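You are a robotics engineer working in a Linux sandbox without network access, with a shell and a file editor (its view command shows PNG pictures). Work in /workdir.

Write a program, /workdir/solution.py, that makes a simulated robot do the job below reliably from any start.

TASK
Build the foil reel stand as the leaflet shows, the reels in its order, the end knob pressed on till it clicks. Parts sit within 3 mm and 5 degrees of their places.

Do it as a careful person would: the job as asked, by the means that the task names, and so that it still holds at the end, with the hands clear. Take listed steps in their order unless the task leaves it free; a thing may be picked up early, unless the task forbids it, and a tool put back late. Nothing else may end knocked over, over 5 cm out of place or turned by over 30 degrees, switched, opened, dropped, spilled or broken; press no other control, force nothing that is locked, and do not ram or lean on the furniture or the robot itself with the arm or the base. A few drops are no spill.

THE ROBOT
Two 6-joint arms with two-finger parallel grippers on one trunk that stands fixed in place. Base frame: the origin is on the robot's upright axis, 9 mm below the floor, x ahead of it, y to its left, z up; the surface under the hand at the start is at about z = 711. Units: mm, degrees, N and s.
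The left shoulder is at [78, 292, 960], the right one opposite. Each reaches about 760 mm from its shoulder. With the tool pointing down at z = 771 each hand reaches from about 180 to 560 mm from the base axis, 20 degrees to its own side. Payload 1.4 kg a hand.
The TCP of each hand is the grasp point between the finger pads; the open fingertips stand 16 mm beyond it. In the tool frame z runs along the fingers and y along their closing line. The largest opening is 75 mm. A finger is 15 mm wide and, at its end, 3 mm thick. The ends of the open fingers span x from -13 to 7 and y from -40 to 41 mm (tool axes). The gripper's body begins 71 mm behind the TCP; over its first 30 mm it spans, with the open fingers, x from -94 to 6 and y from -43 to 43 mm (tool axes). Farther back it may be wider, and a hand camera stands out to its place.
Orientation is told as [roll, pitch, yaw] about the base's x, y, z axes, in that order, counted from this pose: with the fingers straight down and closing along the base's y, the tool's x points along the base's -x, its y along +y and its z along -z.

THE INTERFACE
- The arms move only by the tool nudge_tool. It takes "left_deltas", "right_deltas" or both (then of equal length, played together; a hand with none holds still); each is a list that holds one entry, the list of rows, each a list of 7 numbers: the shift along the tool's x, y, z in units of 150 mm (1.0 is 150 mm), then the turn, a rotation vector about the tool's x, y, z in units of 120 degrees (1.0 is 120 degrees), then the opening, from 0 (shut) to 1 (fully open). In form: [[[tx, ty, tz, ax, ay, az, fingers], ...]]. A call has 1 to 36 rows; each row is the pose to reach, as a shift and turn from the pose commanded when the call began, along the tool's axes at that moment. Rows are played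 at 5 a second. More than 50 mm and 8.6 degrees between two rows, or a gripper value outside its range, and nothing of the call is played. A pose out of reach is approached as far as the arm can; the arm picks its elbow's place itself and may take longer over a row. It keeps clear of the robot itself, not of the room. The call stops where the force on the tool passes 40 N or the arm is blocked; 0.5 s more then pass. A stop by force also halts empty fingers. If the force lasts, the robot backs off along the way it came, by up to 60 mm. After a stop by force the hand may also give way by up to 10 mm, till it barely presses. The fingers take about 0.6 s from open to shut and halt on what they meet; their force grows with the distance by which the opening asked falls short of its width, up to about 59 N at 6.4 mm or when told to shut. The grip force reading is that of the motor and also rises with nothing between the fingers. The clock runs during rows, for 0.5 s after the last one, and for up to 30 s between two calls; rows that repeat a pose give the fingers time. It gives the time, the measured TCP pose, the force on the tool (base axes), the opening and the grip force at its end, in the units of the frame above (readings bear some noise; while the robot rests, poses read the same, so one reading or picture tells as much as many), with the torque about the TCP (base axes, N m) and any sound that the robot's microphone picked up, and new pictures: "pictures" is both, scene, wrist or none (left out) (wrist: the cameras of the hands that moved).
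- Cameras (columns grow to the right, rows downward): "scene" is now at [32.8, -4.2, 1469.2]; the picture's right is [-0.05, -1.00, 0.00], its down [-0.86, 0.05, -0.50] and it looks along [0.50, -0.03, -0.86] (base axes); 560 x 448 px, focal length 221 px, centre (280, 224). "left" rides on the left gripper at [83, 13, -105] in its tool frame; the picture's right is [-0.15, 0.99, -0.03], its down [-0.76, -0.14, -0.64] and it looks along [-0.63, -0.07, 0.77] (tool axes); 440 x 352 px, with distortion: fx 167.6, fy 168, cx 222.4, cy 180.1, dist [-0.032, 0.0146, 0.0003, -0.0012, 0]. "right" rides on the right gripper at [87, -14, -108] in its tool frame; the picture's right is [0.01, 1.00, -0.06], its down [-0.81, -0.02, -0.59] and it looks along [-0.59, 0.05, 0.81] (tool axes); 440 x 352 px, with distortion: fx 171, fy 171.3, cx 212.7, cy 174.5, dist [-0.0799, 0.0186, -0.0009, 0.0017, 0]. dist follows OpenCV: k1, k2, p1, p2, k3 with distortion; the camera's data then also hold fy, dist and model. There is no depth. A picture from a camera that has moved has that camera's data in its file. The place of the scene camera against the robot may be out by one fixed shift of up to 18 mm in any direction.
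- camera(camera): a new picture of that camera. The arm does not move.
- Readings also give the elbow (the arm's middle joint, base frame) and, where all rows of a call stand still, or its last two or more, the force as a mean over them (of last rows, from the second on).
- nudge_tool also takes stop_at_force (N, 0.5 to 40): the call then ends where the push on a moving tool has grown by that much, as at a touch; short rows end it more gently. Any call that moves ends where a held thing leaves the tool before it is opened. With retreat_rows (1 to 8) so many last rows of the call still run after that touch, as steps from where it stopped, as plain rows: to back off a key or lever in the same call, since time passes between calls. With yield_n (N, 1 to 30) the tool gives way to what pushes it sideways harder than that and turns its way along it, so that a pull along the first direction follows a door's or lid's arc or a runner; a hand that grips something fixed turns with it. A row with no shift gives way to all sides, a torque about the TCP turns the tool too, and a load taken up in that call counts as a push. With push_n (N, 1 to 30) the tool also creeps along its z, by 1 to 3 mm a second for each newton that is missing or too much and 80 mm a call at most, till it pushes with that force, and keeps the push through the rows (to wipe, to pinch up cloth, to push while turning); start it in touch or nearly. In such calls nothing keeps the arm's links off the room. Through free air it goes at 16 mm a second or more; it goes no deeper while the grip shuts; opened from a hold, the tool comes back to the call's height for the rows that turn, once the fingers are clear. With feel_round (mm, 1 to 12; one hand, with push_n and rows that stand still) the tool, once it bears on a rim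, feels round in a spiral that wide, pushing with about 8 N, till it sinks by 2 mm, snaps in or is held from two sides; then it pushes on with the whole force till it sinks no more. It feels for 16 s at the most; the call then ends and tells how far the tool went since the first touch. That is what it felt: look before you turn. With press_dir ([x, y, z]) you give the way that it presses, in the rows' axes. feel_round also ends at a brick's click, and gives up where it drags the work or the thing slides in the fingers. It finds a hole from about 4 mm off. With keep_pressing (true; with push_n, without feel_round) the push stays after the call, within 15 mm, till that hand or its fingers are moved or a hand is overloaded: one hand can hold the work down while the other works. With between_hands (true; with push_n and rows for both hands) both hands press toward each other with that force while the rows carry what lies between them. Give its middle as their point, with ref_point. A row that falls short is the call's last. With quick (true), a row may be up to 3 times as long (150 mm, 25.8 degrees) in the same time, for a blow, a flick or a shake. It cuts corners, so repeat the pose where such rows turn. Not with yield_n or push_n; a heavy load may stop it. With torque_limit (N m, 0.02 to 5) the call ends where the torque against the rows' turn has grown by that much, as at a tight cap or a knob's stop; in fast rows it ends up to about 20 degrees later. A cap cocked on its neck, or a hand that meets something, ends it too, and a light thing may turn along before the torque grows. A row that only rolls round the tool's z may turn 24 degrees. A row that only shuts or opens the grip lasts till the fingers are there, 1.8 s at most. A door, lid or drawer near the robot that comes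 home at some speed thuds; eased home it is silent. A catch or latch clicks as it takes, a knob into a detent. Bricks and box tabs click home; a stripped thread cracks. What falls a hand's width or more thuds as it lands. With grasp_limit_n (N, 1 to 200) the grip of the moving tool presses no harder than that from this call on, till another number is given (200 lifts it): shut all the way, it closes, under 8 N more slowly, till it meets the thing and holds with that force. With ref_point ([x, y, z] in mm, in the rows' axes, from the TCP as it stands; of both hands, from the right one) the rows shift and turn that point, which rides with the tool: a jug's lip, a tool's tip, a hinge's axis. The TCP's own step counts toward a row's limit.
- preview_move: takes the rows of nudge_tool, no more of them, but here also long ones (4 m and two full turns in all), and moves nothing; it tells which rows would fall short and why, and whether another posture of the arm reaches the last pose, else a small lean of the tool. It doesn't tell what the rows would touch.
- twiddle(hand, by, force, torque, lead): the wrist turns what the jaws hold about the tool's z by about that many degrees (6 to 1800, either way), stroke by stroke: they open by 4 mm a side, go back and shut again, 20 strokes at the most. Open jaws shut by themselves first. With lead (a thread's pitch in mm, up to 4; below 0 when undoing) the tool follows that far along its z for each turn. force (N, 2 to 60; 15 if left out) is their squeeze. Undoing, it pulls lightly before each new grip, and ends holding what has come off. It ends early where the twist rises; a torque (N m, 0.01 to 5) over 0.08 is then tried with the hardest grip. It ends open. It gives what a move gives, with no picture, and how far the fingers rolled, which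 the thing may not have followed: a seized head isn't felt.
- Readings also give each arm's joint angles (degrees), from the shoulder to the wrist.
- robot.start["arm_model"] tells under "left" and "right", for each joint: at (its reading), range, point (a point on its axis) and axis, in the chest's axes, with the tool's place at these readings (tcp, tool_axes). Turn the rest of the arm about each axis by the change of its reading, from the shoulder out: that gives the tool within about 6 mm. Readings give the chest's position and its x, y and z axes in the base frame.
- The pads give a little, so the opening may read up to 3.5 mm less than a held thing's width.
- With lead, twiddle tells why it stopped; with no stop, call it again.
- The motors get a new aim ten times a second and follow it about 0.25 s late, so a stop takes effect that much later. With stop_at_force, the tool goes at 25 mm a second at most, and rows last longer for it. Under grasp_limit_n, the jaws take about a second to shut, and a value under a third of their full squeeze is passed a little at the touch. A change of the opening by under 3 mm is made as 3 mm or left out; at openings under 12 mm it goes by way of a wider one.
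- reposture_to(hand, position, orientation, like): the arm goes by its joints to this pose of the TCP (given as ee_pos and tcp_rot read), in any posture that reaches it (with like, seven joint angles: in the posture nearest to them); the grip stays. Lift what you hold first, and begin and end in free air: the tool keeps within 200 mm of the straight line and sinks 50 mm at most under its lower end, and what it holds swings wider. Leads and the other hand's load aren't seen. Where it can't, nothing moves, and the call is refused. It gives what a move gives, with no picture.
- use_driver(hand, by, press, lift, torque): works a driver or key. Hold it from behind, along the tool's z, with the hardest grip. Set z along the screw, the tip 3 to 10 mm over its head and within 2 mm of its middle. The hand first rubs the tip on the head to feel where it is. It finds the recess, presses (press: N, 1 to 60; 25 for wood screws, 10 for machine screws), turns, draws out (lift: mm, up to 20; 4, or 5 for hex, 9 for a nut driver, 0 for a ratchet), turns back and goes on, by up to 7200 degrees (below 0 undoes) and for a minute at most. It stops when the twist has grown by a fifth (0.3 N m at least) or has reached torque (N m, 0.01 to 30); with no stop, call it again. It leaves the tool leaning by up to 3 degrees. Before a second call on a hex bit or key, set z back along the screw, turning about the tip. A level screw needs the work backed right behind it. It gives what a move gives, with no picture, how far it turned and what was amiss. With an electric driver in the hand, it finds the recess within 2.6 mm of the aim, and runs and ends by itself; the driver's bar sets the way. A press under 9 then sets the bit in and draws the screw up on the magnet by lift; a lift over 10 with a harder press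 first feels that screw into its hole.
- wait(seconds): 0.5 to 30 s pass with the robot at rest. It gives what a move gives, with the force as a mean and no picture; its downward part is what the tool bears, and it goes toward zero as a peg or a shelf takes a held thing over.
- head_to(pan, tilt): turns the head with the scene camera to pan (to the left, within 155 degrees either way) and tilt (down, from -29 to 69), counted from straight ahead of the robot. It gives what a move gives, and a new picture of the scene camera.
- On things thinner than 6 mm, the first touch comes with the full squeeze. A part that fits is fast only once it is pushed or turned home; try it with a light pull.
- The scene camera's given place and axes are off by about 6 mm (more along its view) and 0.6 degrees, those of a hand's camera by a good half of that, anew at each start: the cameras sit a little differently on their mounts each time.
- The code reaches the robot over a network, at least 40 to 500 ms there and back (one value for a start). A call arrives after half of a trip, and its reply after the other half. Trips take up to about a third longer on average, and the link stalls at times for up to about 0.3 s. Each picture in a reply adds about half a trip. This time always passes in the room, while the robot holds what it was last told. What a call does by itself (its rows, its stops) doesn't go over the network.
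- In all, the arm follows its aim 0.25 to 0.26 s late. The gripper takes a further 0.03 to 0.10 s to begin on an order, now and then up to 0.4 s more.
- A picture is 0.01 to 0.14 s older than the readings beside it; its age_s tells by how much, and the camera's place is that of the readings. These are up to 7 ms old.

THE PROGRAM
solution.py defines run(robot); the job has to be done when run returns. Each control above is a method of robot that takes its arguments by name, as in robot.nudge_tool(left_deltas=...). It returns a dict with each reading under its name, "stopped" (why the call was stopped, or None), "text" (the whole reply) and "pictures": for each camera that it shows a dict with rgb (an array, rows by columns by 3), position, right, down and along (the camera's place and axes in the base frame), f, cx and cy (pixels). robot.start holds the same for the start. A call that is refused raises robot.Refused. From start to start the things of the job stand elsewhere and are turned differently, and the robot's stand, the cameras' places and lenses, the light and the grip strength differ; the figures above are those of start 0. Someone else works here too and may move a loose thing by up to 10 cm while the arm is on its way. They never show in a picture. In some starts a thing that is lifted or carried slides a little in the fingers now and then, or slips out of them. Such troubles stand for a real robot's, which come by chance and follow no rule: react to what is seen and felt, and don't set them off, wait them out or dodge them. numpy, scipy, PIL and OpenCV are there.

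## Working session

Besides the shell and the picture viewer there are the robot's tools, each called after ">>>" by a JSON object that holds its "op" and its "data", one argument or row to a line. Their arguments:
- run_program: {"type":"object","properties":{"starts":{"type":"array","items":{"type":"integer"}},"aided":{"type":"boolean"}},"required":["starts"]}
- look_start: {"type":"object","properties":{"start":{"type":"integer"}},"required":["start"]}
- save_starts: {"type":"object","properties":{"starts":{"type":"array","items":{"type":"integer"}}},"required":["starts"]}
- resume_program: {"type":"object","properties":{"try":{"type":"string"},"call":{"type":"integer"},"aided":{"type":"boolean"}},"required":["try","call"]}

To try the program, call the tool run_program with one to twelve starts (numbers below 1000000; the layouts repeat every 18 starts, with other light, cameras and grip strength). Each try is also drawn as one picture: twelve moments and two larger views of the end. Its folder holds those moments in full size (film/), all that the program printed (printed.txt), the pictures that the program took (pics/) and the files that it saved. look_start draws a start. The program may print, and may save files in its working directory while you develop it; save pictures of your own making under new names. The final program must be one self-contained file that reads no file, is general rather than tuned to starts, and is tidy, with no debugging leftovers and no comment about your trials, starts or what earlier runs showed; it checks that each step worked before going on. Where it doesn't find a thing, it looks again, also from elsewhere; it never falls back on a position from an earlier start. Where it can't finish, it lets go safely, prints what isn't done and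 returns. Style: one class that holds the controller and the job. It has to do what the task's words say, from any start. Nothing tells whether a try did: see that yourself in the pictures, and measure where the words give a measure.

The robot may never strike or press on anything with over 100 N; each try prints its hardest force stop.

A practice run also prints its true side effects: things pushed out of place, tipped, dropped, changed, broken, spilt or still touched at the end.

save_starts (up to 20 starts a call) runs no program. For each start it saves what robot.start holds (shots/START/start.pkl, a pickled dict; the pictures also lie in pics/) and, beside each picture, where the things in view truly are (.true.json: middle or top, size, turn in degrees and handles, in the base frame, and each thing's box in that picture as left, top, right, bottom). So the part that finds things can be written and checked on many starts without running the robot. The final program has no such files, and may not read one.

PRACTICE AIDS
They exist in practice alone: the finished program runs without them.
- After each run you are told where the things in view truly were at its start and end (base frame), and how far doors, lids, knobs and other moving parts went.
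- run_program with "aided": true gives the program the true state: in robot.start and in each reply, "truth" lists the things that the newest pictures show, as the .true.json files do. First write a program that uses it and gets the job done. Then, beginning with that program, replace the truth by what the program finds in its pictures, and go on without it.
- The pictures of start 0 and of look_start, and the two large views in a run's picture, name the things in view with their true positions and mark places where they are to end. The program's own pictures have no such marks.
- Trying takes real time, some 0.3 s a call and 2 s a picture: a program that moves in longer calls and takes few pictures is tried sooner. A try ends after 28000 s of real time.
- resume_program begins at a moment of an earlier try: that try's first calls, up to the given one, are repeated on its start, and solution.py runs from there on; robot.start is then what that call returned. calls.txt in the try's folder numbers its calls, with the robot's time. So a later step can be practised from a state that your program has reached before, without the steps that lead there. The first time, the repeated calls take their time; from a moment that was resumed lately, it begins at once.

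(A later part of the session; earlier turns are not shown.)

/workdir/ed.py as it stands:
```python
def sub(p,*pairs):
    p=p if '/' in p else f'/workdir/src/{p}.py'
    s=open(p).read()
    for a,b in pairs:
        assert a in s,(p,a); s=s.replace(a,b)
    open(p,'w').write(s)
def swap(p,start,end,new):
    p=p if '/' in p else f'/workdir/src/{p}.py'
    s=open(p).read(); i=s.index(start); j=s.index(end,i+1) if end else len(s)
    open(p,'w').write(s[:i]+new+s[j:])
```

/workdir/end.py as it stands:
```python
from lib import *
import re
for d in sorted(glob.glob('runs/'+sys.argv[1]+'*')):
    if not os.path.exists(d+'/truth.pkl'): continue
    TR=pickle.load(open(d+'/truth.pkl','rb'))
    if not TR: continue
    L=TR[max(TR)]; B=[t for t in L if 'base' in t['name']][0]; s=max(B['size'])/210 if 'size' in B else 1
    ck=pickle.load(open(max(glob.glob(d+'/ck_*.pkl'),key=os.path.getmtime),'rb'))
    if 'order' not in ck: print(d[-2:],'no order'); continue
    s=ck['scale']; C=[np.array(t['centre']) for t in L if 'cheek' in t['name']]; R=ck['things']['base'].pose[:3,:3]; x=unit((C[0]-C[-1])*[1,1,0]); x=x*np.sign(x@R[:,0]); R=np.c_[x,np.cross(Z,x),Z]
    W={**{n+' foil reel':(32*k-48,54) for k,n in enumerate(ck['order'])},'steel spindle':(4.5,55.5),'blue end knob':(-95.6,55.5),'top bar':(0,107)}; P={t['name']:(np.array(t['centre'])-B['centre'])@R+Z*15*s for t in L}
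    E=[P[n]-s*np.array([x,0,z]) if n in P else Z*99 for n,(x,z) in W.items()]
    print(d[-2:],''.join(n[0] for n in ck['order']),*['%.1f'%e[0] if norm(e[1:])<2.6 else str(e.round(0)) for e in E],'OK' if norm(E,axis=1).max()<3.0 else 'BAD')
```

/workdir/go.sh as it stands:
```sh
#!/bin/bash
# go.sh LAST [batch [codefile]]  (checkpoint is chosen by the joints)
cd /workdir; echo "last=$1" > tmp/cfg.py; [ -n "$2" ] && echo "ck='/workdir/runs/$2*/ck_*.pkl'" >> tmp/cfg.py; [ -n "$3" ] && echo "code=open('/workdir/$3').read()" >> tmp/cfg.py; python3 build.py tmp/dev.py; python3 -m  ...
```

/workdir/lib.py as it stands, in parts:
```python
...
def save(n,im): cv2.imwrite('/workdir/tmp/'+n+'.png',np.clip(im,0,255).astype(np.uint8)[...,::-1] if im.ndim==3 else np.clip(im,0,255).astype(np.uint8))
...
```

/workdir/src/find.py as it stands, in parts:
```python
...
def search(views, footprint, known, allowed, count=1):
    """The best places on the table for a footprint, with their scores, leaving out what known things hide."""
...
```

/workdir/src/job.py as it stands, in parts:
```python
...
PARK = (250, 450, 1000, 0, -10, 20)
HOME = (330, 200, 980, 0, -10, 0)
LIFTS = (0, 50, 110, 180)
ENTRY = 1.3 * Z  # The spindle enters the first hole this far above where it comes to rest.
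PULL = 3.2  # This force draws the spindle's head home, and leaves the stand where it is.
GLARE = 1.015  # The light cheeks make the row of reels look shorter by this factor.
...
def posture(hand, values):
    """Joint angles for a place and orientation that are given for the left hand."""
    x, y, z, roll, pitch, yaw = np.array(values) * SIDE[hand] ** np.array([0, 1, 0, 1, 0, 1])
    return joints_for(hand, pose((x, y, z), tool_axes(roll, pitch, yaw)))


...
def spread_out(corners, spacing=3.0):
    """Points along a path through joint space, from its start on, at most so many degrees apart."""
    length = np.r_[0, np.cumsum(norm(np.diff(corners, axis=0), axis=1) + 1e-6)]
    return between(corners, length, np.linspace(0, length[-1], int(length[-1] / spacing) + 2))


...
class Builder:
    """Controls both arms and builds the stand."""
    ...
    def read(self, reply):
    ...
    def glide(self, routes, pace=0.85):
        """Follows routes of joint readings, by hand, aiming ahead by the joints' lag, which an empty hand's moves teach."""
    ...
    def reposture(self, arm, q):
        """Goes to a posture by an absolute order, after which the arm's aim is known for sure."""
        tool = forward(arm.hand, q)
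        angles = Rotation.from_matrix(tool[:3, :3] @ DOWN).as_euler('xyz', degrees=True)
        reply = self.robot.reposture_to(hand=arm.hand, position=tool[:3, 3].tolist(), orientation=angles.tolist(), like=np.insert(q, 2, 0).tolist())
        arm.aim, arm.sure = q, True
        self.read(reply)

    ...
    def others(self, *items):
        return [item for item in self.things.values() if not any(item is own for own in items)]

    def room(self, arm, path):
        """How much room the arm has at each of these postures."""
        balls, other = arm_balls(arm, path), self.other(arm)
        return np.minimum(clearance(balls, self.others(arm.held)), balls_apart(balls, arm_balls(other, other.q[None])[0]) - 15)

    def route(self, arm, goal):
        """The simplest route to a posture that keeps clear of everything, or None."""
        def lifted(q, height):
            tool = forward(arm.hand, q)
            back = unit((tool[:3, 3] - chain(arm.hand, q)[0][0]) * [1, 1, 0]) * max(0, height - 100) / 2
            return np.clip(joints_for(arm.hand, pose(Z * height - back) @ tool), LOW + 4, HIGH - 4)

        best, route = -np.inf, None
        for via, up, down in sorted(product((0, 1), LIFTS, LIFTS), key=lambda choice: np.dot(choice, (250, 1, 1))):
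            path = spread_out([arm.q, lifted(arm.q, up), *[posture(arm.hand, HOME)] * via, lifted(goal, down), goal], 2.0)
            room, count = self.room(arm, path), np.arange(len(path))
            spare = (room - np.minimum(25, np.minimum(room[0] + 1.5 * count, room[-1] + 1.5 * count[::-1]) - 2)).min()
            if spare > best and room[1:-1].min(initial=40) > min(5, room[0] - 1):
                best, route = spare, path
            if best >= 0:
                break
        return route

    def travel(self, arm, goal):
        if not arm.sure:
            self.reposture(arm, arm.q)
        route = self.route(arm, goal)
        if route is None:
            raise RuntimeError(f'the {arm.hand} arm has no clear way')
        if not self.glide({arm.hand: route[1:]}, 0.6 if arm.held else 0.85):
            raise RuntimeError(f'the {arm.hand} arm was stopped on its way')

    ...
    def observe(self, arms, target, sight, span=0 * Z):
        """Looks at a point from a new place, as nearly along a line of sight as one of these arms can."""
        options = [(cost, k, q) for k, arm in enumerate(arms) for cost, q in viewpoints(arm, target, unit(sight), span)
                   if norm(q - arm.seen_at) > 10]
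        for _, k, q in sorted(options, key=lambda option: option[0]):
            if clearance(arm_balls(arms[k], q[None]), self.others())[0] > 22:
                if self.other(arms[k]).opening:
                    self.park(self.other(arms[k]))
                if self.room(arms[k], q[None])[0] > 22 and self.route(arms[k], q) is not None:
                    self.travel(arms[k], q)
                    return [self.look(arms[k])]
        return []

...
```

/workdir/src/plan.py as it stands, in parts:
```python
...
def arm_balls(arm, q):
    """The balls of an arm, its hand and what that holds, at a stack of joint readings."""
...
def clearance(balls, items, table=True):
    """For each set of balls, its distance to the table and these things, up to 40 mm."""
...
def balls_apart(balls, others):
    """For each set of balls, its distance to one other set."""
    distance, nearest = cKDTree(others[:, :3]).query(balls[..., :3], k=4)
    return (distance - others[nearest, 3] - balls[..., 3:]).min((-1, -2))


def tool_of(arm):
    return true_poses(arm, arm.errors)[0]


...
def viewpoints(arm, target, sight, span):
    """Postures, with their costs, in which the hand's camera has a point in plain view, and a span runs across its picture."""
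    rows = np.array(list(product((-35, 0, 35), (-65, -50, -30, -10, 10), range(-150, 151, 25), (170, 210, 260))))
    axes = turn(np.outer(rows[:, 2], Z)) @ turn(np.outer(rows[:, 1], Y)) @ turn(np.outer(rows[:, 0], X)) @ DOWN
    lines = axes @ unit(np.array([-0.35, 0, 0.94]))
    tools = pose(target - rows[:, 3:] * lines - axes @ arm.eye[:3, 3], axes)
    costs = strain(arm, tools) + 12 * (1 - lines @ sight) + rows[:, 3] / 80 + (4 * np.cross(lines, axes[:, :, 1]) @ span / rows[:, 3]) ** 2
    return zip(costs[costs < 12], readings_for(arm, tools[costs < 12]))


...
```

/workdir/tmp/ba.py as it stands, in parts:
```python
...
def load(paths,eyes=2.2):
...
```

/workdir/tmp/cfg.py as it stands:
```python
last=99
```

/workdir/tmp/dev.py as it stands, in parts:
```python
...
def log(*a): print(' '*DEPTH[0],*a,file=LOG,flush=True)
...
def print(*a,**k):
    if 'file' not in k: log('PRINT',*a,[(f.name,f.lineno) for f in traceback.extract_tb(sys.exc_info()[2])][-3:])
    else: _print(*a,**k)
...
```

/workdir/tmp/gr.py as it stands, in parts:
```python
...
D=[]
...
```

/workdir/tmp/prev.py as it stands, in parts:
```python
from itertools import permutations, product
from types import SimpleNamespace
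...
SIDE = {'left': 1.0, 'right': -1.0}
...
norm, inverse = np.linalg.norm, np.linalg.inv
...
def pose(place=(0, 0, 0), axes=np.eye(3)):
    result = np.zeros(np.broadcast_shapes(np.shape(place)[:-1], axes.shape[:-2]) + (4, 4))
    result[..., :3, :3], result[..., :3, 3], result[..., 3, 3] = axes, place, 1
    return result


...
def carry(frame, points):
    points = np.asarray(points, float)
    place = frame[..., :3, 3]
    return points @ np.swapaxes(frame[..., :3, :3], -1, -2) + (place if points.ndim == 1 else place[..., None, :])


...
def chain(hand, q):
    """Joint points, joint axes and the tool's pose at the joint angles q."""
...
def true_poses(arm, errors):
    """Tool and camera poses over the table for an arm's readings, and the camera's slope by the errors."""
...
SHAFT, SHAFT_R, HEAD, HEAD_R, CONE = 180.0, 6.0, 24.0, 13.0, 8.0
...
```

>>> {"op": "run_program", "data": {
  "starts": [145,146,147,149,150,151,152,153,154,155,156,157],
  "aided": true
}}

```text
start 145: the program ran to its end; ended at 909 s after 386 calls; force stops 0; side effects: none; picture: runs/053_start145/film.png
truly, at the start (base frame, mm): reel stand base middle [361.0, -303.0, 725.0], turned -98.0 degrees; stand cheek middle [494.0, 64.0, 768.0], turned -101.0 degrees; stand cheek middle [482.0, -1.0, 768.0], turned -101.0 degrees; copper foil reel middle [326.0, 10.0, 744.0], turned 141.0 degrees; silver foil reel middle [350.0, 132.0, 744.0], turned -115.0 degrees; red foil reel middle [315.0, -51.0, 744.0], turned 77.0 degrees; dark foil reel middle [338.0, 71.0, 744.0], turned 141.0 degrees; steel spindle middle [223.0, -374.0, 731.0], turned -12.0 degrees; top bar middle [318.0, -507.0, 720.0], turned 155.0 degrees; blue end knob middle [261.0, -175.0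, 727.0], turned -101.0 degrees
truly, at the end (base frame, mm): reel stand base middle [363.0, -302.0, 725.0], turned -98.0 degrees; stand cheek middle [372.0, -233.0, 768.0], turned -98.0 degrees; stand cheek middle [353.0, -369.0, 768.0], turned -98.0 degrees; copper foil reel middle [369.0, -259.0, 761.0], turned -8.0 degrees; silver foil reel middle [365.0, -287.0, 761.0], turned 172.0 degrees; red foil reel middle [360.0, -316.0, 761.0], turned -8.0 degrees; dark foil reel middle [356.0, -345.0, 761.0], turned 172.0 degrees; steel spindle middle [362.0, -306.0, 763.0], turned -10.0 degrees; top bar middle [362.0, -300.0, 812.0], turned -98.0 degrees; blue end knob middle [374.0, -213.0, 763.0], turned 172.0 degrees

start 146: the program ran to its end; ended at 850 s after 386 calls; force stops 0; side effects: none; picture: runs/053_start146/film.png
truly, at the start (base frame, mm): reel stand base middle [575.0, -166.0, 710.0], turned 42.0 degrees; stand cheek middle [485.0, 249.0, 754.0], turned -76.0 degrees; stand cheek middle [501.0, 183.0, 754.0], turned -76.0 degrees; red foil reel middle [369.0, 70.0, 729.0], turned -88.0 degrees; silver foil reel middle [325.0, 251.0, 729.0], turned -99.0 degrees; copper foil reel middle [354.0, 130.0, 729.0], turned -88.0 degrees; dark foil reel middle [339.0, 190.0, 729.0], turned -88.0 degrees; steel spindle middle [418.0, -263.0, 716.0], turned -166.0 degrees; top bar middle [324.0, -92.0, 704.0], turned 114.0 degrees; blue end knob middle [370.0, -65.0, 712.0], turned 104.0 degrees; leaflet middle [778.0, 72.0, 839.0], turned -75.0 degrees
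truly, at the end (base frame, mm): reel stand base middle [494.0, 2.0, 710.0], turned -90.0 degrees; stand cheek middle [494.0, 74.0, 754.0], turned -90.0 degrees; stand cheek middle [494.0, -69.0, 754.0], turned -90.0 degrees; red foil reel middle [495.0, 49.0, 747.0], turned 0.0 degrees; silver foil reel middle [494.0, 18.0, 747.0], turned 0.0 degrees; copper foil reel middle [494.0, -13.0, 747.0], turned 0.0 degrees; dark foil reel middle [494.0, -43.0, 747.0], turned 180.0 degrees; steel spindle middle [494.0, -2.0, 749.0], turned -179.0 degrees; top bar middle [495.0, 4.0, 800.0], turned 90.0 degrees; blue end knob middle [494.0, 95.0, 749.0], turned 4.0 degrees

start 147: the program ran to its end; ended at 795 s after 340 calls; force stops 0; side effects: none; picture: runs/053_start147/film.png
truly, at the start (base frame, mm): reel stand base middle [499.0, 123.0, 716.0], turned 88.0 degrees; stand cheek middle [447.0, 383.0, 760.0], turned -76.0 degrees; stand cheek middle [463.0, 316.0, 760.0], turned -76.0 degrees; red foil reel middle [332.0, 202.0, 735.0], turned -75.0 degrees; silver foil reel middle [287.0, 383.0, 735.0], turned -74.0 degrees; copper foil reel middle [317.0, 262.0, 735.0], turned -74.0 degrees; dark foil reel middle [302.0, 323.0, 735.0], turned -74.0 degrees; steel spindle middle [384.0, -131.0, 722.0], turned 7.0 degrees; top bar middle [504.0, -120.0, 710.0], turned -30.0 degrees; blue end knob middle [334.0, 67.0, 718.0], turned 104.0 degrees
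truly, at the end (base frame, mm): reel stand base middle [472.0, 120.0, 716.0], turned -110.0 degrees; stand cheek middle [497.0, 188.0, 760.0], turned -108.0 degrees; stand cheek middle [448.0, 53.0, 760.0], turned -110.0 degrees; red foil reel middle [488.0, 165.0, 754.0], turned -20.0 degrees; silver foil reel middle [477.0, 135.0, 754.0], turned -20.0 degrees; copper foil reel middle [467.0, 106.0, 754.0], turned -20.0 degrees; dark foil reel middle [456.0, 76.0, 754.0], turned -20.0 degrees; steel spindle middle [470.0, 116.0, 756.0], turned -21.0 degrees; top bar middle [473.0, 121.0, 807.0], turned 70.0 degrees; blue end knob middle [504.0, 209.0, 756.0], turned 160.0 degrees

start 149: the program ran to its end; ended at 867 s after 400 calls; force stops 0; side effects: none; picture: runs/053_start149/film.png
truly, at the start (base frame, mm): reel stand base middle [569.0, -137.0, 713.0], turned 133.0 degrees; stand cheek middle [612.0, 159.0, 755.0], turned -95.0 degrees; stand cheek middle [606.0, 92.0, 755.0], turned -95.0 degrees; copper foil reel middle [450.0, 88.0, 731.0], turned 80.0 degrees; silver foil reel middle [461.0, 211.0, 731.0], turned 87.0 degrees; red foil reel middle [445.0, 26.0, 731.0], turned 80.0 degrees; dark foil reel middle [456.0, 150.0, 731.0], turned 80.0 degrees; steel spindle middle [386.0, -305.0, 718.0], turned -6.0 degrees; top bar middle [559.0, -340.0, 707.0], turned 160.0 degrees; blue end knob middle [403.0, -103.0, 714.0], turned -95.0 degrees
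truly, at the end (base frame, mm): reel stand base middle [521.0, -73.0, 713.0], turned -109.0 degrees; stand cheek middle [544.0, -7.0, 755.0], turned -109.0 degrees; stand cheek middle [498.0, -138.0, 755.0], turned -109.0 degrees; copper foil reel middle [536.0, -31.0, 749.0], turned -19.0 degrees; silver foil reel middle [526.0, -59.0, 749.0], turned -19.0 degrees; red foil reel middle [517.0, -86.0, 749.0], turned -19.0 degrees; dark foil reel middle [506.0, -115.0, 749.0], turned -19.0 degrees; steel spindle middle [520.0, -77.0, 751.0], turned -19.0 degrees; top bar middle [522.0, -73.0, 800.0], turned -110.0 degrees; blue end knob middle [551.0, 13.0, 751.0], turned 161.0 degrees

start 150: the program ran to its end; ended at 1071 s after 497 calls; force stops 0; side effects: none; picture: runs/053_start150/film.png
truly, at the start (base frame, mm): reel stand base middle [543.0, -124.0, 709.0], turned -113.0 degrees; stand cheek middle [620.0, 148.0, 752.0], turned -102.0 degrees; stand cheek middle [607.0, 82.0, 752.0], turned -102.0 degrees; red foil reel middle [439.0, 36.0, 727.0], turned -113.0 degrees; silver foil reel middle [477.0, 218.0, 727.0], turned 74.0 degrees; copper foil reel middle [451.0, 97.0, 727.0], turned -113.0 degrees; dark foil reel middle [464.0, 158.0, 727.0], turned -113.0 degrees; steel spindle middle [341.0, -286.0, 714.0], turned 170.0 degrees; top bar middle [496.0, -393.0, 703.0], turned -157.0 degrees; blue end knob middle [382.0, -87.0, 711.0], turned -102.0 degrees; leaflet middle [765.0, -214.0, 820.0], turned -97.0 degrees
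truly, at the end (base frame, mm): reel stand base middle [500.0, -78.0, 709.0], turned -120.0 degrees; stand cheek middle [535.0, -16.0, 752.0], turned -120.0 degrees; stand cheek middle [465.0, -138.0, 752.0], turned -120.0 degrees; red foil reel middle [523.0, -38.0, 746.0], turned 150.0 degrees; silver foil reel middle [508.0, -65.0, 746.0], turned -30.0 degrees; copper foil reel middle [493.0, -90.0, 746.0], turned 150.0 degrees; dark foil reel middle [477.0, -117.0, 746.0], turned -30.0 degrees; steel spindle middle [498.0, -82.0, 747.0], turned 153.0 degrees; top bar middle [500.0, -79.0, 797.0], turned -120.0 degrees; blue end knob middle [545.0, 2.0, 747.0], turned 150.0 degrees

start 151: the program ran to its end; ended at 828 s after 409 calls; force stops 0; side effects: none; picture: runs/053_start151/film.png
truly, at the start (base frame, mm): reel stand base middle [570.0, 87.0, 716.0], turned 106.0 degrees; stand cheek middle [476.0, 354.0, 759.0], turned -76.0 degrees; stand cheek middle [492.0, 288.0, 759.0], turned -76.0 degrees; copper foil reel middle [345.0, 235.0, 735.0], turned 20.0 degrees; silver foil reel middle [316.0, 356.0, 735.0], turned 7.0 degrees; red foil reel middle [360.0, 175.0, 735.0], turned 20.0 degrees; dark foil reel middle [331.0, 296.0, 735.0], turned 20.0 degrees; steel spindle middle [409.0, -158.0, 722.0], turned -166.0 degrees; top bar middle [574.0, -179.0, 710.0], turned 42.0 degrees; blue end knob middle [361.0, 40.0, 718.0], turned -76.0 degrees; leaflet middle [738.0, 240.0, 845.0], turned -80.0 degrees
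truly, at the end (base frame, mm): reel stand base middle [508.0, 112.0, 716.0], turned -111.0 degrees; stand cheek middle [533.0, 178.0, 759.0], turned -110.0 degrees; stand cheek middle [482.0, 47.0, 759.0], turned -111.0 degrees; copper foil reel middle [524.0, 156.0, 753.0], turned -21.0 degrees; silver foil reel middle [513.0, 127.0, 753.0], turned -21.0 degrees; red foil reel middle [502.0, 98.0, 753.0], turned -21.0 degrees; dark foil reel middle [491.0, 70.0, 753.0], turned -21.0 degrees; steel spindle middle [506.0, 108.0, 755.0], turned 173.0 degrees; top bar middle [508.0, 113.0, 805.0], turned 68.0 degrees; blue end knob middle [541.0, 199.0, 755.0], turned 159.0 degrees

start 152: the program ran to its end; ended at 1149 s after 517 calls; force stops 0; side effects: none; picture: runs/053_start152/film.png
truly, at the start (base frame, mm): reel stand base middle [554.0, -326.0, 721.0], turned -83.0 degrees; stand cheek middle [570.0, 117.0, 765.0], turned -94.0 degrees; stand cheek middle [565.0, 50.0, 765.0], turned -94.0 degrees; copper foil reel middle [410.0, 43.0, 740.0], turned 2.0 degrees; silver foil reel middle [418.0, 167.0, 740.0], turned -10.0 degrees; red foil reel middle [405.0, -18.0, 740.0], turned 2.0 degrees; dark foil reel middle [414.0, 105.0, 740.0], turned 2.0 degrees; steel spindle middle [352.0, -351.0, 727.0], turned 177.0 degrees; top bar middle [435.0, -247.0, 715.0], turned 80.0 degrees; blue end knob middle [366.0, -148.0, 723.0], turned -94.0 degrees
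truly, at the end (base frame, mm): reel stand base middle [529.0, -98.0, 721.0], turned -78.0 degrees; stand cheek middle [513.0, -28.0, 765.0], turned -77.0 degrees; stand cheek middle [543.0, -166.0, 765.0], turned -78.0 degrees; copper foil reel middle [518.0, -54.0, 758.0], turned 12.0 degrees; silver foil reel middle [525.0, -84.0, 758.0], turned -168.0 degrees; red foil reel middle [532.0, -114.0, 758.0], turned -168.0 degrees; dark foil reel middle [538.0, -143.0, 758.0], turned -168.0 degrees; steel spindle middle [529.0, -102.0, 760.0], turned -168.0 degrees; top bar middle [529.0, -97.0, 810.0], turned 103.0 degrees; blue end knob middle [508.0, -8.0, 760.0], turned -168.0 degrees

start 153: the program ran to its end; ended at 423 s after 164 calls; force stops 0; side effects: none; picture: runs/053_start153/film.png
truly, at the start (base frame, mm): reel stand base middle [523.0, 20.0, 726.0], turned -75.0 degrees; stand cheek middle [494.0, 269.0, 771.0], turned -85.0 degrees; stand cheek middle [501.0, 199.0, 771.0], turned -85.0 degrees; copper foil reel middle [348.0, 169.0, 745.0], turned 75.0 degrees; silver foil reel middle [336.0, 292.0, 745.0], turned 104.0 degrees; red foil reel middle [354.0, 107.0, 745.0], turned 73.0 degrees; dark foil reel middle [342.0, 230.0, 745.0], turned 73.0 degrees; steel spindle middle [356.0, -230.0, 732.0], turned -174.0 degrees; top bar middle [581.0, -261.0, 720.0], turned -65.0 degrees; blue end knob middle [337.0, -27.0, 728.0], turned 175.0 degrees
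truly, at the end (base frame, mm): reel stand base middle [487.0, 12.0, 726.0], turned -101.0 degrees; stand cheek middle [500.0, 84.0, 771.0], turned -101.0 degrees; stand cheek middle [474.0, -60.0, 771.0], turned -101.0 degrees; copper foil reel middle [497.0, 61.0, 763.0], turned -11.0 degrees; silver foil reel middle [336.0, 293.0, 745.0], turned 5.0 degrees; red foil reel middle [483.0, -8.0, 763.0], turned 169.0 degrees; dark foil reel middle [478.0, -37.0, 763.0], turned -11.0 degrees; steel spindle middle [356.0, -230.0, 732.0], turned -174.0 degrees; top bar middle [581.0, -261.0, 720.0], turned -65.0 degrees; blue end knob middle [337.0, -27.0, 728.0], turned 175.0 degrees

start 154: the program ran to its end; ended at 830 s after 378 calls; force stops 0; side effects: none; picture: runs/053_start154/film.png
truly, at the start (base frame, mm): reel stand base middle [610.0, -89.0, 716.0], turned 98.0 degrees; stand cheek middle [584.0, 259.0, 758.0], turned -85.0 degrees; stand cheek middle [589.0, 195.0, 758.0], turned -85.0 degrees; copper foil reel middle [437.0, 163.0, 734.0], turned 165.0 degrees; silver foil reel middle [426.0, 287.0, 734.0], turned 164.0 degrees; red foil reel middle [442.0, 101.0, 734.0], turned 79.0 degrees; dark foil reel middle [431.0, 225.0, 734.0], turned 165.0 degrees; steel spindle middle [441.0, -235.0, 721.0], turned 4.0 degrees; top bar middle [508.0, -253.0, 710.0], turned 98.0 degrees; blue end knob middle [423.0, -33.0, 718.0], turned -85.0 degrees
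truly, at the end (base frame, mm): reel stand base middle [547.0, 55.0, 716.0], turned -91.0 degrees; stand cheek middle [548.0, 123.0, 758.0], turned -91.0 degrees; stand cheek middle [546.0, -12.0, 758.0], turned -91.0 degrees; copper foil reel middle [547.0, 100.0, 752.0], turned -1.0 degrees; silver foil reel middle [547.0, 71.0, 752.0], turned -1.0 degrees; red foil reel middle [546.0, 42.0, 752.0], turned -1.0 degrees; dark foil reel middle [546.0, 13.0, 752.0], turned -1.0 degrees; steel spindle middle [546.0, 51.0, 753.0], turned 179.0 degrees; top bar middle [546.0, 56.0, 801.0], turned 89.0 degrees; blue end knob middle [548.0, 144.0, 753.0], turned 178.0 degrees

start 155: the program ran to its end; ended at 379 s after 153 calls; force stops 0; side effects: none; picture: runs/053_start155/film.png
truly, at the start (base frame, mm): reel stand base middle [478.0, 157.0, 719.0], turned -85.0 degrees; stand cheek middle [433.0, 365.0, 764.0], turned -76.0 degrees; stand cheek middle [450.0, 297.0, 764.0], turned -76.0 degrees; red foil reel middle [318.0, 185.0, 738.0], turned 174.0 degrees; silver foil reel middle [274.0, 366.0, 738.0], turned 108.0 degrees; copper foil reel middle [303.0, 245.0, 738.0], turned 174.0 degrees; dark foil reel middle [288.0, 305.0, 738.0], turned -92.0 degrees; steel spindle middle [368.0, -149.0, 725.0], turned 13.0 degrees; top bar middle [523.0, -82.0, 713.0], turned -39.0 degrees; blue end knob middle [320.0, 50.0, 721.0], turned 104.0 degrees
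truly, at the end (base frame, mm): reel stand base middle [477.0, 158.0, 719.0], turned -85.0 degrees; stand cheek middle [471.0, 231.0, 764.0], turned -85.0 degrees; stand cheek middle [484.0, 84.0, 764.0], turned -85.0 degrees; red foil reel middle [473.0, 208.0, 757.0], turned 5.0 degrees; silver foil reel middle [273.0, 367.0, 738.0], turned -164.0 degrees; copper foil reel middle [479.0, 139.0, 756.0], turned -175.0 degrees; dark foil reel middle [482.0, 108.0, 756.0], turned 5.0 degrees; steel spindle middle [368.0, -149.0, 725.0], turned 13.0 degrees; top bar middle [523.0, -82.0, 713.0], turned -39.0 degrees; blue end knob middle [320.0, 50.0, 721.0], turned 104.0 degrees

start 156: the program ran to its end; ended at 732 s after 333 calls; force stops 0; side effects: none; picture: runs/053_start156/film.png
truly, at the start (base frame, mm): reel stand base middle [468.0, -243.0, 721.0], turned -16.0 degrees; stand cheek middle [552.0, 30.0, 766.0], turned -100.0 degrees; stand cheek middle [540.0, -39.0, 766.0], turned -100.0 degrees; red foil reel middle [374.0, -90.0, 741.0], turned 81.0 degrees; silver foil reel middle [405.0, 93.0, 741.0], turned -11.0 degrees; copper foil reel middle [385.0, -29.0, 741.0], turned 81.0 degrees; dark foil reel middle [395.0, 32.0, 741.0], turned 81.0 degrees; steel spindle middle [289.0, -417.0, 727.0], turned -10.0 degrees; top bar middle [409.0, -510.0, 715.0], turned -162.0 degrees; blue end knob middle [323.0, -215.0, 724.0], turned 80.0 degrees; leaflet middle [709.0, -374.0, 848.0], turned -101.0 degrees
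truly, at the end (base frame, mm): reel stand base middle [423.0, -281.0, 721.0], turned -99.0 degrees; stand cheek middle [434.0, -209.0, 766.0], turned -99.0 degrees; stand cheek middle [411.0, -352.0, 766.0], turned -99.0 degrees; red foil reel middle [430.0, -234.0, 760.0], turned -9.0 degrees; silver foil reel middle [425.0, -264.0, 760.0], turned -9.0 degrees; copper foil reel middle [420.0, -296.0, 760.0], turned -9.0 degrees; dark foil reel middle [415.0, -327.0, 760.0], turned 170.0 degrees; steel spindle middle [421.0, -285.0, 761.0], turned -10.0 degrees; top bar middle [422.0, -280.0, 813.0], turned -99.0 degrees; blue end knob middle [437.0, -187.0, 761.0], turned 171.0 degrees

start 157: the program ran to its end; ended at 874 s after 396 calls; force stops 0; side effects: none; picture: runs/053_start157/film.png
truly, at the start (base frame, mm): reel stand base middle [571.0, -132.0, 726.0], turned -11.0 degrees; stand cheek middle [576.0, 202.0, 770.0], turned -87.0 degrees; stand cheek middle [580.0, 133.0, 770.0], turned -87.0 degrees; red foil reel middle [429.0, 47.0, 745.0], turned 102.0 degrees; silver foil reel middle [420.0, 233.0, 745.0], turned 90.0 degrees; copper foil reel middle [426.0, 109.0, 745.0], turned 102.0 degrees; dark foil reel middle [423.0, 171.0, 745.0], turned 102.0 degrees; steel spindle middle [415.0, -290.0, 732.0], turned -4.0 degrees; top bar middle [345.0, -189.0, 720.0], turned 85.0 degrees; blue end knob middle [405.0, -86.0, 728.0], turned 93.0 degrees
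truly, at the end (base frame, mm): reel stand base middle [526.0, -28.0, 726.0], turned -98.0 degrees; stand cheek middle [536.0, 43.0, 770.0], turned -98.0 degrees; stand cheek middle [516.0, -98.0, 770.0], turned -98.0 degrees; red foil reel middle [532.0, 19.0, 764.0], turned -8.0 degrees; silver foil reel middle [528.0, -13.0, 764.0], turned -8.0 degrees; copper foil reel middle [523.0, -43.0, 764.0], turned -8.0 degrees; dark foil reel middle [518.0, -73.0, 764.0], turned 172.0 degrees; steel spindle middle [525.0, -32.0, 765.0], turned 179.0 degrees; top bar middle [526.0, -28.0, 816.0], turned 82.0 degrees; blue end knob middle [539.0, 65.0, 765.0], turned 172.0 degrees
```

```bash
cd /workdir && ./sm 053 "" 10; ./py end.py 053
```

```text
runs/053_start145: ba28 ch28 ch44 co70 da87 re104 si124 sp145 kn218 ba263 
 79 SLID copper [0.1 -0.9 -2.5 -2.4 0.3 -0.1]
 360 fit bar 0.00/186 0.00/189 None
 PRINT Trouble: the bar is not where it was [(fetch, 1652), (lift, 1643), (pinch, 1616)]
 364 found bar [382.5 -451.5 8.4] tilt 0 [([366.0, -456.0, 720.0], 0)]
runs/053_start146: ba27 ch54 ch71 re89 da114 co133 si152 sp173 kn277 ba318 
 62 SLID cheek [-0.7 -0.7 -4.9 -0.2 0.6 -0.1]
runs/053_start147: ba26 ch38 ch56 re75 da95 co114 si136 sp160 kn240 ba280 
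runs/053_start149: ba26 ch38 ch57 co76 da94 re113 si143 sp167 kn242 ba280 
runs/053_start150: ba26 ch55 ch83 re102 da121 co140 si164 sp189 kn269 ba319 
 !! 34 nudge_tool stopped in row 7 (right hand): the held thing left the tool; the commanded pose is now the measured one []
 PRINT Trouble: the base is not where it was [(play, 1344), (read, 2097), (read, 1327)]
 41 found base [545.4 -125.9 14.4] tilt 0 [([546.0, -124.0, 709.0], 0)]
 68 SLID cheek [0.1 -1.1 -4.2 -0.2 0 0.1]
 75 SLID cheek [-2.2 0.8 -2.8 0.8 1.4 -0.2]
 150 SLID copper [0.3 0.4 -1.6 3 -1.8 0 ]
runs/053_start151: ba26 ch40 ch56 co74 da96 re112 si138 sp159 kn249 ba297 
 36 SLID base [-0.1 -0.2 -4.7 1.7 -0.3 0.2]
runs/053_start152: ba27 ch41 ch65 co84 da108 re145 si174 sp202 kn363 ba404 
 PRINT Trouble: the fingers missed the dark [(fetch, 1652), (lift, 1643), (pinch, 1622)]
 266 SLID spindle [0.2 0.4 -0.2 -3 -0.6 -1.8]
runs/053_start153: ba26 ch43 ch63 co80 da98 re115 si139 
 PRINT Trouble: the right arm has no clear way [(set_reel, 1750), (park, 1442), (travel, 1429)]
 PRINT Trouble: the right arm has no clear way [(recover, 1976), (park, 1442), (travel, 1429)]
 PRINT Trouble: the right arm has no clear way [(recover, 1976), (park, 1442), (travel, 1429)]
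 PRINT Trouble: the right arm has no clear way [(recover, 1976), (park, 1442), (travel, 1429)]
 PRINT Trouble: the right arm has no clear way [(recover, 1976), (park, 1442), (travel, 1429)]
 PRINT Trouble: the right arm has no clear way [(recover, 1976), (park, 1442), (travel, 1429)]
 PRINT Trouble: the right arm has no clear way [(recover, 1976), (park, 1442), (travel, 1429)]
 PRINT Trouble: the right arm has no clear way [(recover, 1976), (park, 1442), (travel, 1429)]
 PRINT Not done Not fitted: silver, spindle, knob, bar []
runs/053_start154: ba26 ch54 ch78 co98 da116 re134 si150 sp171 kn251 ba292 
runs/053_start155: ba26 ch26 ch42 re57 da78 co95 si111 
 49 SLID cheek [2.2 0 -2 -0.1 -2.1 -0.4]
 !! 134 nudge_tool None [right hand out of reach, approached as far as the arm can: row 18 (row 18: the arm would meet the other arm; short by 27.0 mm and 2.0 degrees)]
 PRINT Trouble: the right arm was stopped on its way [(bring, 1717), (observe, 1598), (travel, 1431)]
 PRINT Trouble: it found no way there; nothing moved [(f, 2043), (call, 68), (_answer, 54)]
 PRINT Trouble: it found no way there; nothing moved [(f, 2043), (call, 68), (_answer, 54)]
 PRINT Trouble: it found no way there; nothing moved [(f, 2043), (call, 68), (_answer, 54)]
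 PRINT Trouble: it found no way there; nothing moved [(f, 2043), (call, 68), (_answer, 54)]
 PRINT Trouble: it found no way there; nothing moved [(f, 2043), (call, 68), (_answer, 54)]
 PRINT Trouble: it found no way there; nothing moved [(f, 2043), (call, 68), (_answer, 54)]
 PRINT Trouble: it found no way there; nothing moved [(f, 2043), (call, 68), (_answer, 54)]
runs/053_start156: ba26 ch38 ch57 re82 da102 co119 si137 sp158 kn236 ba274 
runs/053_start157: ba26 ch52 ch74 re93 da112 co137 si154 sp178 kn277 ba318 
45 csrd 1.3 -0.2 -0.6 -1.2 -0.1 -0.5 -1.8 OK
46 rscd -0.3 -0.4 -0.6 -1.7 -0.4 -0.0 -2.0 OK
47 rscd -0.7 -0.1 -0.8 -0.2 0.0 -0.9 -1.3 OK
49 csrd 0.8 0.3 -1.5 -0.8 -0.2 -0.6 -0.3 OK
50 rscd -0.2 0.1 -1.4 -0.7 0.2 -0.3 0.9 OK
51 csrd -0.6 -0.4 -0.2 -0.9 0.1 -1.0 -0.9 OK
52 csrd 0.9 0.9 0.9 -0.4 [ 0.  0. 99.] -0.3 -1.0 BAD
53 csrd -2.7 [-234. -199.  -19.] 4.6 2.6 [257. -86. -34.] [ 159. -141.  -38.] [252. 141. -97.] BAD
54 csrd -0.8 -1.3 -1.7 -2.2 -0.1 -1.0 -1.0 OK
55 rscd -2.7 [-210. -185.  -20.] 3.3 2.8 [ 292. -136.  -34.] [ 188. -166.  -38.] [243.  25. -97.] BAD
56 rscd -0.0 -1.3 -0.5 -0.8 -0.2 -0.4 -0.8 OK
57 rscd -0.7 0.4 -0.3 -1.0 -0.3 -0.9 0.0 OK
```

```bash
cd /workdir && cat > tmp/g2.py <<'E'
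from lib import *
for s in (153,155):
    d=f'runs/053_start{s}'; L=open(d+'/log.txt').read(); import re; n=int(re.search(r'CK (\d+) recover',L)[1])
    b=Builder.__new__(Builder); vars(b).update(pickle.load(open(f'{d}/ck_{n}.pkl','rb')))
    r,l=b.arms['right'],b.arms['left']
    for a in (l,r): print(a.hand,a.q.round(),tool_of(a)[:3,3].round(),tool_of(a)[:3,2].round(2),chain(a.hand,a.q)[0][2:5].round().tolist())
    A,B=arm_balls(r,r.q[None])[0],arm_balls(l,l.q[None])[0]; D=norm(A[:,None,:3]-B[:,:3],axis=2)-A[:,None,3]-B[:,3]; i,j=np.unravel_index(D.argmin(),D.shape)
    print(n,D.min(),i,j,A[i].round(),B[j].round(),b.room(r,r.q[None]))
    p=spread_out([r.q,posture('right',PARK)],6.0); print(b.room(r,p).round(), clearance(arm_balls(r,p),b.others()).round())
    R=pickle.load(open(d+'/rec.pkl','rb')); print([(x['n'],x['right'][1].round().tolist()) for x in R if n-4<=x['n']<=n])
E
./py tmp/g2.py; ls runs/053_start155/film; python3 -c "
from PIL import Image
import glob
ims=[Image.open(sorted(glob.glob(f'/workdir/runs/053_start{s}/film/*'))[k]).convert('RGB') for s in (153,155) for k in (10,)]
print(ims[0].size)
W=sum(i.width for i in ims); o=Image.new('RGB',(W,ims[0].height)); x=0
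for i in ims: o.paste(i,(x,0)); x+=i.width
o.save('/workdir/tmp/a.png')"
```

```text
left [ 33.  43.  70.  50.  76. -68.] [494.  29. 162.] [ 0.13 -0.37 -0.92] [[228.0, 191.0, 1153.0], [436.0, 55.0, 1113.0], [455.0, 42.0, 1042.0]]
right [ 49.  13. 131. -15. 117.  40.] [381.   7. 178.] [ 0.81  0.26 -0.52] [[113.0, -239.0, 1217.0], [236.0, -94.0, 1051.0], [274.0, -51.0, 1004.0]]
154 41.20601137611473 156 22 [378.  12. 287.  12.] [433.  -9. 260.  13.] [26.21]
[ 26.   9.  -8. -11.   6.  24.  40.  40.  40.  40.  40.  40.  40.  40.  40.  40.  40.  40.  40.  40.  40.  40.  40.  40.  40.] [40. 40. 40. 40. 40. 40. 40. 40. 40. 40. 40. 40. 40. 40. 40. 40. 40. 40. 40. 40. 40. 40. 40. 40. 40.]
[(150, [-37.0, -6.0, 104.0, 72.0, 87.0, -17.0]), (151, [-37.0, -6.0, 104.0, 72.0, 87.0, -17.0]), (153, [49.0, 13.0, 131.0, -15.0, 117.0, 40.0])]
left [ 15.  36.  81.  55.  71. -69.] [473. 175. 167.] [ 0.04 -0.33 -0.94] [[228.0, 254.0, 1174.0], [465.0, 189.0, 1117.0], [474.0, 187.0, 1044.0]]
right [ 69.  42.  70.  32. 137.  20.] [354. 150. 220.] [ 0.82  0.1  -0.57] [[132.0, -116.0, 1155.0], [223.0, 117.0, 1118.0], [239.0, 156.0, 1057.0]]
134 43.41197501693382 77 157 [383. 122. 231.   2.] [438. 134. 242.  12.] [28.41]
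[28. 13. 13. -3.  2. 25. 40. 40. 40. 40. 40. 40. 40. 40. 40. 40. 40. 40. 40. 40. 40. 40. 40. 40. 40.] [30. 40. 40. 40. 40. 40. 40. 40. 40. 40. 40. 40. 40. 40. 40. 40. 40. 40. 40. 40. 40. 40. 40. 40. 40.]
[(130, [-37.0, -6.0, 105.0, 72.0, 87.0, -17.0]), (131, [-37.0, -6.0, 105.0, 72.0, 87.0, -17.0]), (132, [-37.0, -6.0, 105.0, 72.0, 87.0, -17.0]), (134, [69.0, 42.0, 70.0, 32.0, 137.0, 20.0])]
00_0s.png
01_14s.png
02_36s.png
03_84s.png
04_104s.png
05_128s.png
06_163s.png
07_195s.png
08_235s.png
09_280s.png
10_356s.png
11_379s.png
(640, 400)
```

View /workdir/tmp/a.png

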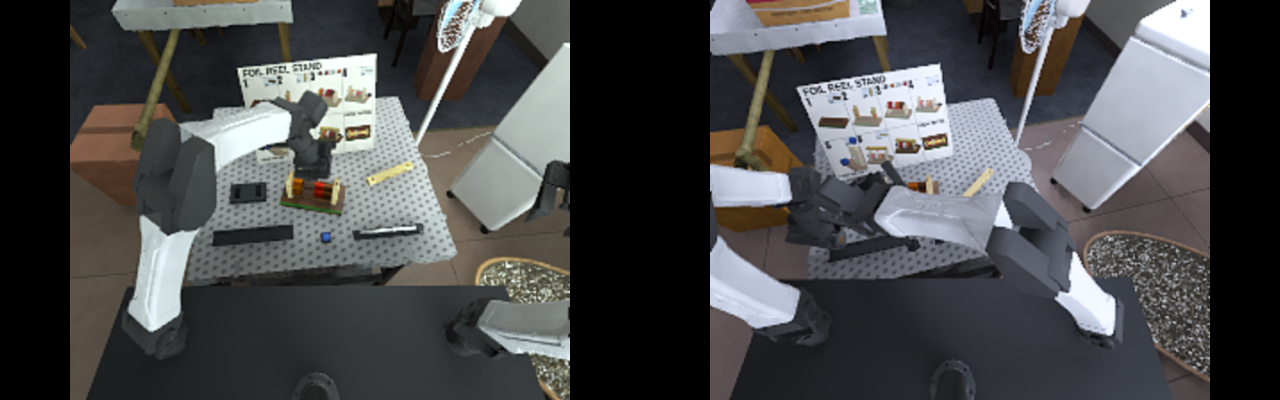

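```bash
cd /workdir && cat > tmp/e94.py <<'E'
from ed import *
sub('kin',("from itertools","from contextlib import suppress\nfrom itertools"))
sub('job',
("""    def room(self, arm, path):
        \"\"\"How much room the arm has at each of these postures.\"\"\"
        balls, other = arm_balls(arm, path), self.other(arm)
        return np.minimum(clearance(balls, self.others(arm.held)), balls_apart(balls, arm_balls(other, other.q[None])[0]) - 15)

    def route(self, arm, goal):
""","""    def room(self, arm, path, berth):
        \"\"\"How much room the arm has at each of these postures, if it gives the other arm this berth.\"\"\"
        balls, other = arm_balls(arm, path), self.other(arm)
        return np.minimum(clearance(balls, self.others(arm.held)), balls_apart(balls, arm_balls(other, other.q[None])[0]) - berth)

    def route(self, arm, goal, berth):
"""),
("room, count = self.room(arm, path), np","room, count = self.room(arm, path, berth), np"),
("""    def travel(self, arm, goal):
        if not arm.sure:
            self.reposture(arm, arm.q)
        route = self.route(arm, goal)
        if route is None:
""","""    def renew_aim(self, arm):
        \"\"\"Sets an aim anew that a stop has left in doubt, where the robot allows it.\"\"\"
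        if not arm.sure:
            with suppress(self.robot.Refused):
                self.reposture(arm, arm.q)

    def travel(self, arm, goal):
        self.renew_aim(arm)
        routes = (self.route(arm, goal, berth) for berth in (WIDE_BERTH, 15))
        route = next((route for route in routes if route is not None), None)
        if route is None:
"""),
("""        if not arm.sure:
            self.reposture(arm, arm.q)
        if not self.glide({arm.hand: straight""","""        self.renew_aim(arm)
        if not self.glide({arm.hand: straight"""),
("if self.room(arms[k], q[None])[0] > 22 and self.route(arms[k], q) is not None:","if self.room(arms[k], q[None], WIDE_BERTH)[0] > 22 and self.route(arms[k], q, WIDE_BERTH) is not None:"),
("LIFTS = (0, 50, 110, 180)\n","LIFTS = (0, 50, 110, 180)\nWIDE_BERTH = 55\n"))
E
PYTHONPATH=. python3 tmp/e94.py && ./go.sh 99 && cat > tmp/wv.py <<'E'
from lib import *
import re,time
class M(Builder):
    def travel(s,arm,q): s.rt=s.route(arm,q,WIDE_BERTH); arm.q=q
    def look(s,arm): return 1
for d in sorted(glob.glob('runs/05[23]*')):
    L=open(d+'/log.txt').read(); out=[d[-3:]]
    for k in ('silver','spindle'):
        m=re.search(r'CK (\d+) '+k,L)
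        if not m: continue
        b=M.__new__(M); vars(b).update(pickle.load(open(f'{d}/ck_{m[1]}.pkl','rb')))
        for f in sorted(glob.glob(d+'/v*.pkl'),key=lambda f:int(f.split('/v')[1][:-4])):
            if int(f.split('/v')[1][:-4])<int(m[1]): continue
            v,T=pickle.load(open(f,'rb'))
            if v.state and v.state.held and v.state.held.kind==k: break
        else: continue
        a=v.state; b.arms[a.hand]=a; b.things=T; h=b.other(a); h.q=posture(h.hand,PARK); B=T['base'].pose
        tgt=carry(T[k].pose,X*(20-SHAFT*b.scale)) if k=='spindle' else T[k].pose[:3,3]-45*Z
        t=time.time(); r=b.observe([h],tgt,B[:3,:3]@(-0.2*SIDE[a.hand],1,-0.4)); t=time.time()-t
        if not r: out.append(f'{a.hand[0]} none {t:.0f}s'); continue
        eye=true_poses(h,h.errors)[1][:3,3]; back=b.route(h,posture(h.hand,PARK),WIDE_BERTH)
        out.append(f"{a.hand[0]} {((eye-tgt)@B[:3,:3]).round().astype(int)} {balls_apart(arm_balls(h,b.rt),arm_balls(a,a.q[None])[0]).min():.0f} {t:.0f}s {'' if back is not None else 'NOBACK'}")
    print(*out,sep=' | ')
E
./py tmp/wv.py
```

```text
2159 lines
134 | r [-257  -50    1] 81 1s  | r [ -87 -241   57] 106 0s 
135 | l none 1s | r [ -64 -236   87] 107 0s 
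136 | l [262 -37  -3] 83 1s  | r [ -55 -223  129] 107 0s 
137 | l none 1s | r [ -19 -249   85] 98 0s 
138 | r [-188 -176    6] 76 2s  | r [-186 -168   61] 105 0s 
139 | l none 1s | r [ -70 -243   85] 110 0s 
140 | l [253 -58   3] 75 3s  | r [-106 -203  128] 104 0s 
141 | l none 1s | r [ -67 -219  129] 99 0s 
142 | r [-100 -234    3] 62 3s  | r [ -68 -229   86] 105 0s 
143 | l none 1s | r [ -87 -183  165] 103 0s 
144 | l [255 -57  -1] 79 1s  | r [ -58 -243   59] 113 0s 
148 | r [-193 -179   -5] 74 3s  | r [-108 -205  124] 108 0s 
145 | r none 0s | r [-227  -92   91] 102 0s 
146 | l none 1s | r [ -54 -218  129] 111 0s 
147 | l none 0s | r [ -66 -219  130] 96 0s 
149 | l [253 -57   1] 84 1s  | r [ -21 -242   83] 110 0s 
150 | l none 1s | r [ -34 -228  128] 116 0s 
151 | l none 0s | r [ -20 -247   81] 109 0s 
152 | r [-254  -50    0] 92 2s  | r [ -85 -236   61] 93 0s 
153 | l none 1s
154 | l none 1s | r [ -51 -216  124] 109 0s 
155 | l none 0s
156 | r [-186 -172    4] 78 2s  | r [-185 -162   59] 109 0s 
157 | l none 1s | r [ -67 -242   88] 112 0s 
```

```bash
cd /workdir && sed -i 's/(170, 210, 260))/(170, 210, 260, 310))/' src/plan.py && sed -i 's/^WIDE_BERTH = 55/WIDE_BERTH = 45/' src/job.py && ./go.sh 99 && ./py tmp/wv.py
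```

```text
2159 lines
134 | r [-143 -269   68] 61 2s  | r [ -87 -241   57] 106 0s 
135 | l [ 209 -218   65] 63 5s  | r [ -83 -163  102] 69 0s 
136 | l [  41 -305   67] 70 1s  | r [ -55 -223  129] 107 0s 
137 | l [ 219 -218   24] 83 0s  | r [ -19 -249   85] 98 0s 
138 | r [-162 -199   25] 63 2s  | r [-186 -168   61] 105 0s 
139 | l [ 146 -273    3] 54 3s  | r [ -92 -168  103] 69 0s 
140 | l [ 251 -147  105] 67 2s  | r [ -87 -164  103] 69 0s 
141 | l [ 263 -142   71] 69 3s  | r [  22 -184  106] 70 0s 
142 | r [ -69 -244   21] 58 2s  | r [   0 -199   47] 68 0s 
143 | l [ 221 -190  104] 73 0s  | r [-112 -147  102] 71 0s 
144 | l [ 244 -182   68] 73 1s  | r [ -17 -206   17] 70 0s 
148 | r [-191 -227   98] 82 0s  | r [-108 -205  124] 108 0s 
145 | r [-202 -166    6] 60 2s  | r [-224 -149  157] 145 0s 
146 | l [ 169 -252   67] 69 3s  | r [ -54 -218  129] 111 0s 
147 | l [ 292 -107   28] 84 1s  | r [ -66 -219  130] 96 0s 
149 | l [ 218 -218   22] 73 2s  | r [ -54 -173  100] 69 0s 
150 | l [293 -93  68] 66 3s  | r [ -44 -203   48] 73 0s 
151 | l [ 245 -190    1] 74 0s  | r [ -20 -247   81] 109 0s 
152 | r [-172 -236  101] 66 3s  | r [ -85 -236   61] 93 0s 
153 | l [ 210 -224   67] 66 3s 
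154 | l [  46 -308   68] 67 2s  | r [ -51 -216  124] 109 0s 
155 | l none 0s
156 | r [-161 -194   22] 64 2s  | r [-185 -162   59] 109 0s 
157 | l [ 176 -262   26] 54 3s  | r [   5 -211   48] 69 0s 
```

```bash
cd /workdir && cat > tmp/rb2.py <<'E'
from lib import *
import re
from collections import defaultdict
G=defaultdict(list)
for d in sorted(glob.glob('runs/04[6-9]*')+glob.glob('runs/05[2-9]*')):
    if not os.path.exists(d+'/truth.pkl'): continue
    L=open(d+'/log.txt').read(); TR=pickle.load(open(d+'/truth.pkl','rb'))
    for k in ('red','copper','dark','silver'):
        m=re.search(r'CK (\d+) '+k,L)
        if not m or 'drop '+k in L: continue
        S=L[m.start():]; m=re.search(r'(\d+) fit '+k+r'.*\[(.*)\]\n(?:.*SLID.*\n)? *\1 fit base.*\[(.*)\]\n',S)
        if not m or m.start()>2500 or int(m[1]) not in TR: continue
        v,T=pickle.load(open(f'{d}/v{m[1]}.pkl','rb')); a=v.state; w=not a.held; B=T['base'].pose
        n=int(m[1])
        if w:
            n=max(i for i in range(n) if os.path.exists(f'{d}/v{i}.pkl')); a=pickle.load(open(f'{d}/v{n}.pkl','rb'))[0].state
        t=inverse(B)@tool_of(a); side=np.sign(t[0,0]); h=np.array(m[2].split(),float); b=np.array(m[3].split(),float)
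        C=[np.array(x['centre']) for x in TR[n] if 'cheek' in x['name']]; o=[x['centre'] for x in TR[n] if 'base' in x['name']]; r=[x['centre'] for x in TR[n] if k in x['name']]
        if not o or not r: continue
        true=(r[0]-np.mean(o+(C if len(C)==2 else []),0))@B[:3,0]; est=(inverse(B)@T[k].pose)[0,3]; e=(true-est)*side; hs=(t[:3,:3]@h[:3])[0]*side; bs=b[0]*side
        G[d[5:8]>='052',w,abs(t[2,0])>.3].append((e,e+hs,e-bs,e+hs-bs,e+hs/2-bs/2,e+hs/2-bs))
np.set_printoptions(precision=2)
print('cols: as is, no held fit, no base fit, neither, half, half held+no base')
for k in sorted(G): A=np.array(G[k]); print(k,len(A),A.mean(0),A.std(0),np.abs(A).max(0))
E
./py tmp/rb2.py
```

```text
cols: as is, no held fit, no base fit, neither, half, half held+no base
(False, False, np.False_) 82 [ 1.    0.19  0.64 -0.17  0.42  0.23] [1.33 1.64 1.38 1.63 1.4  1.44] [ 9.3  10.71  9.3  10.71 10.   10.  ]
(False, False, np.True_) 60 [ 1.37  0.54  0.53 -0.29  0.54  0.12] [0.69 0.8  0.76 0.93 0.57 0.72] [3.06 2.48 2.01 2.36 1.65 1.54]
(True, False, np.False_) 53 [1.33 0.82 0.83 0.31 0.82 0.57] [0.55 0.7  0.61 0.69 0.46 0.59] [2.73 2.62 3.21 2.26 2.44 2.74]
(True, False, np.True_) 19 [1.99 1.82 1.32 1.16 1.57 1.24] [0.55 0.57 0.76 0.96 0.61 0.84] [2.93 2.73 2.43 2.61 2.52 2.52]
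(True, True, np.False_) 4 [-0.16  0.19  0.71  1.06  0.45  0.89] [1.39 1.27 0.33 0.49 0.64 0.23] [1.91 1.93 1.14 1.83 1.25 1.1 ]
(True, True, np.True_) 19 [0.05 0.08 0.01 0.03 0.04 0.02] [0.78 0.83 0.49 0.57 0.58 0.5 ] [1.76 1.55 0.86 1.26 1.09 1.06]
```

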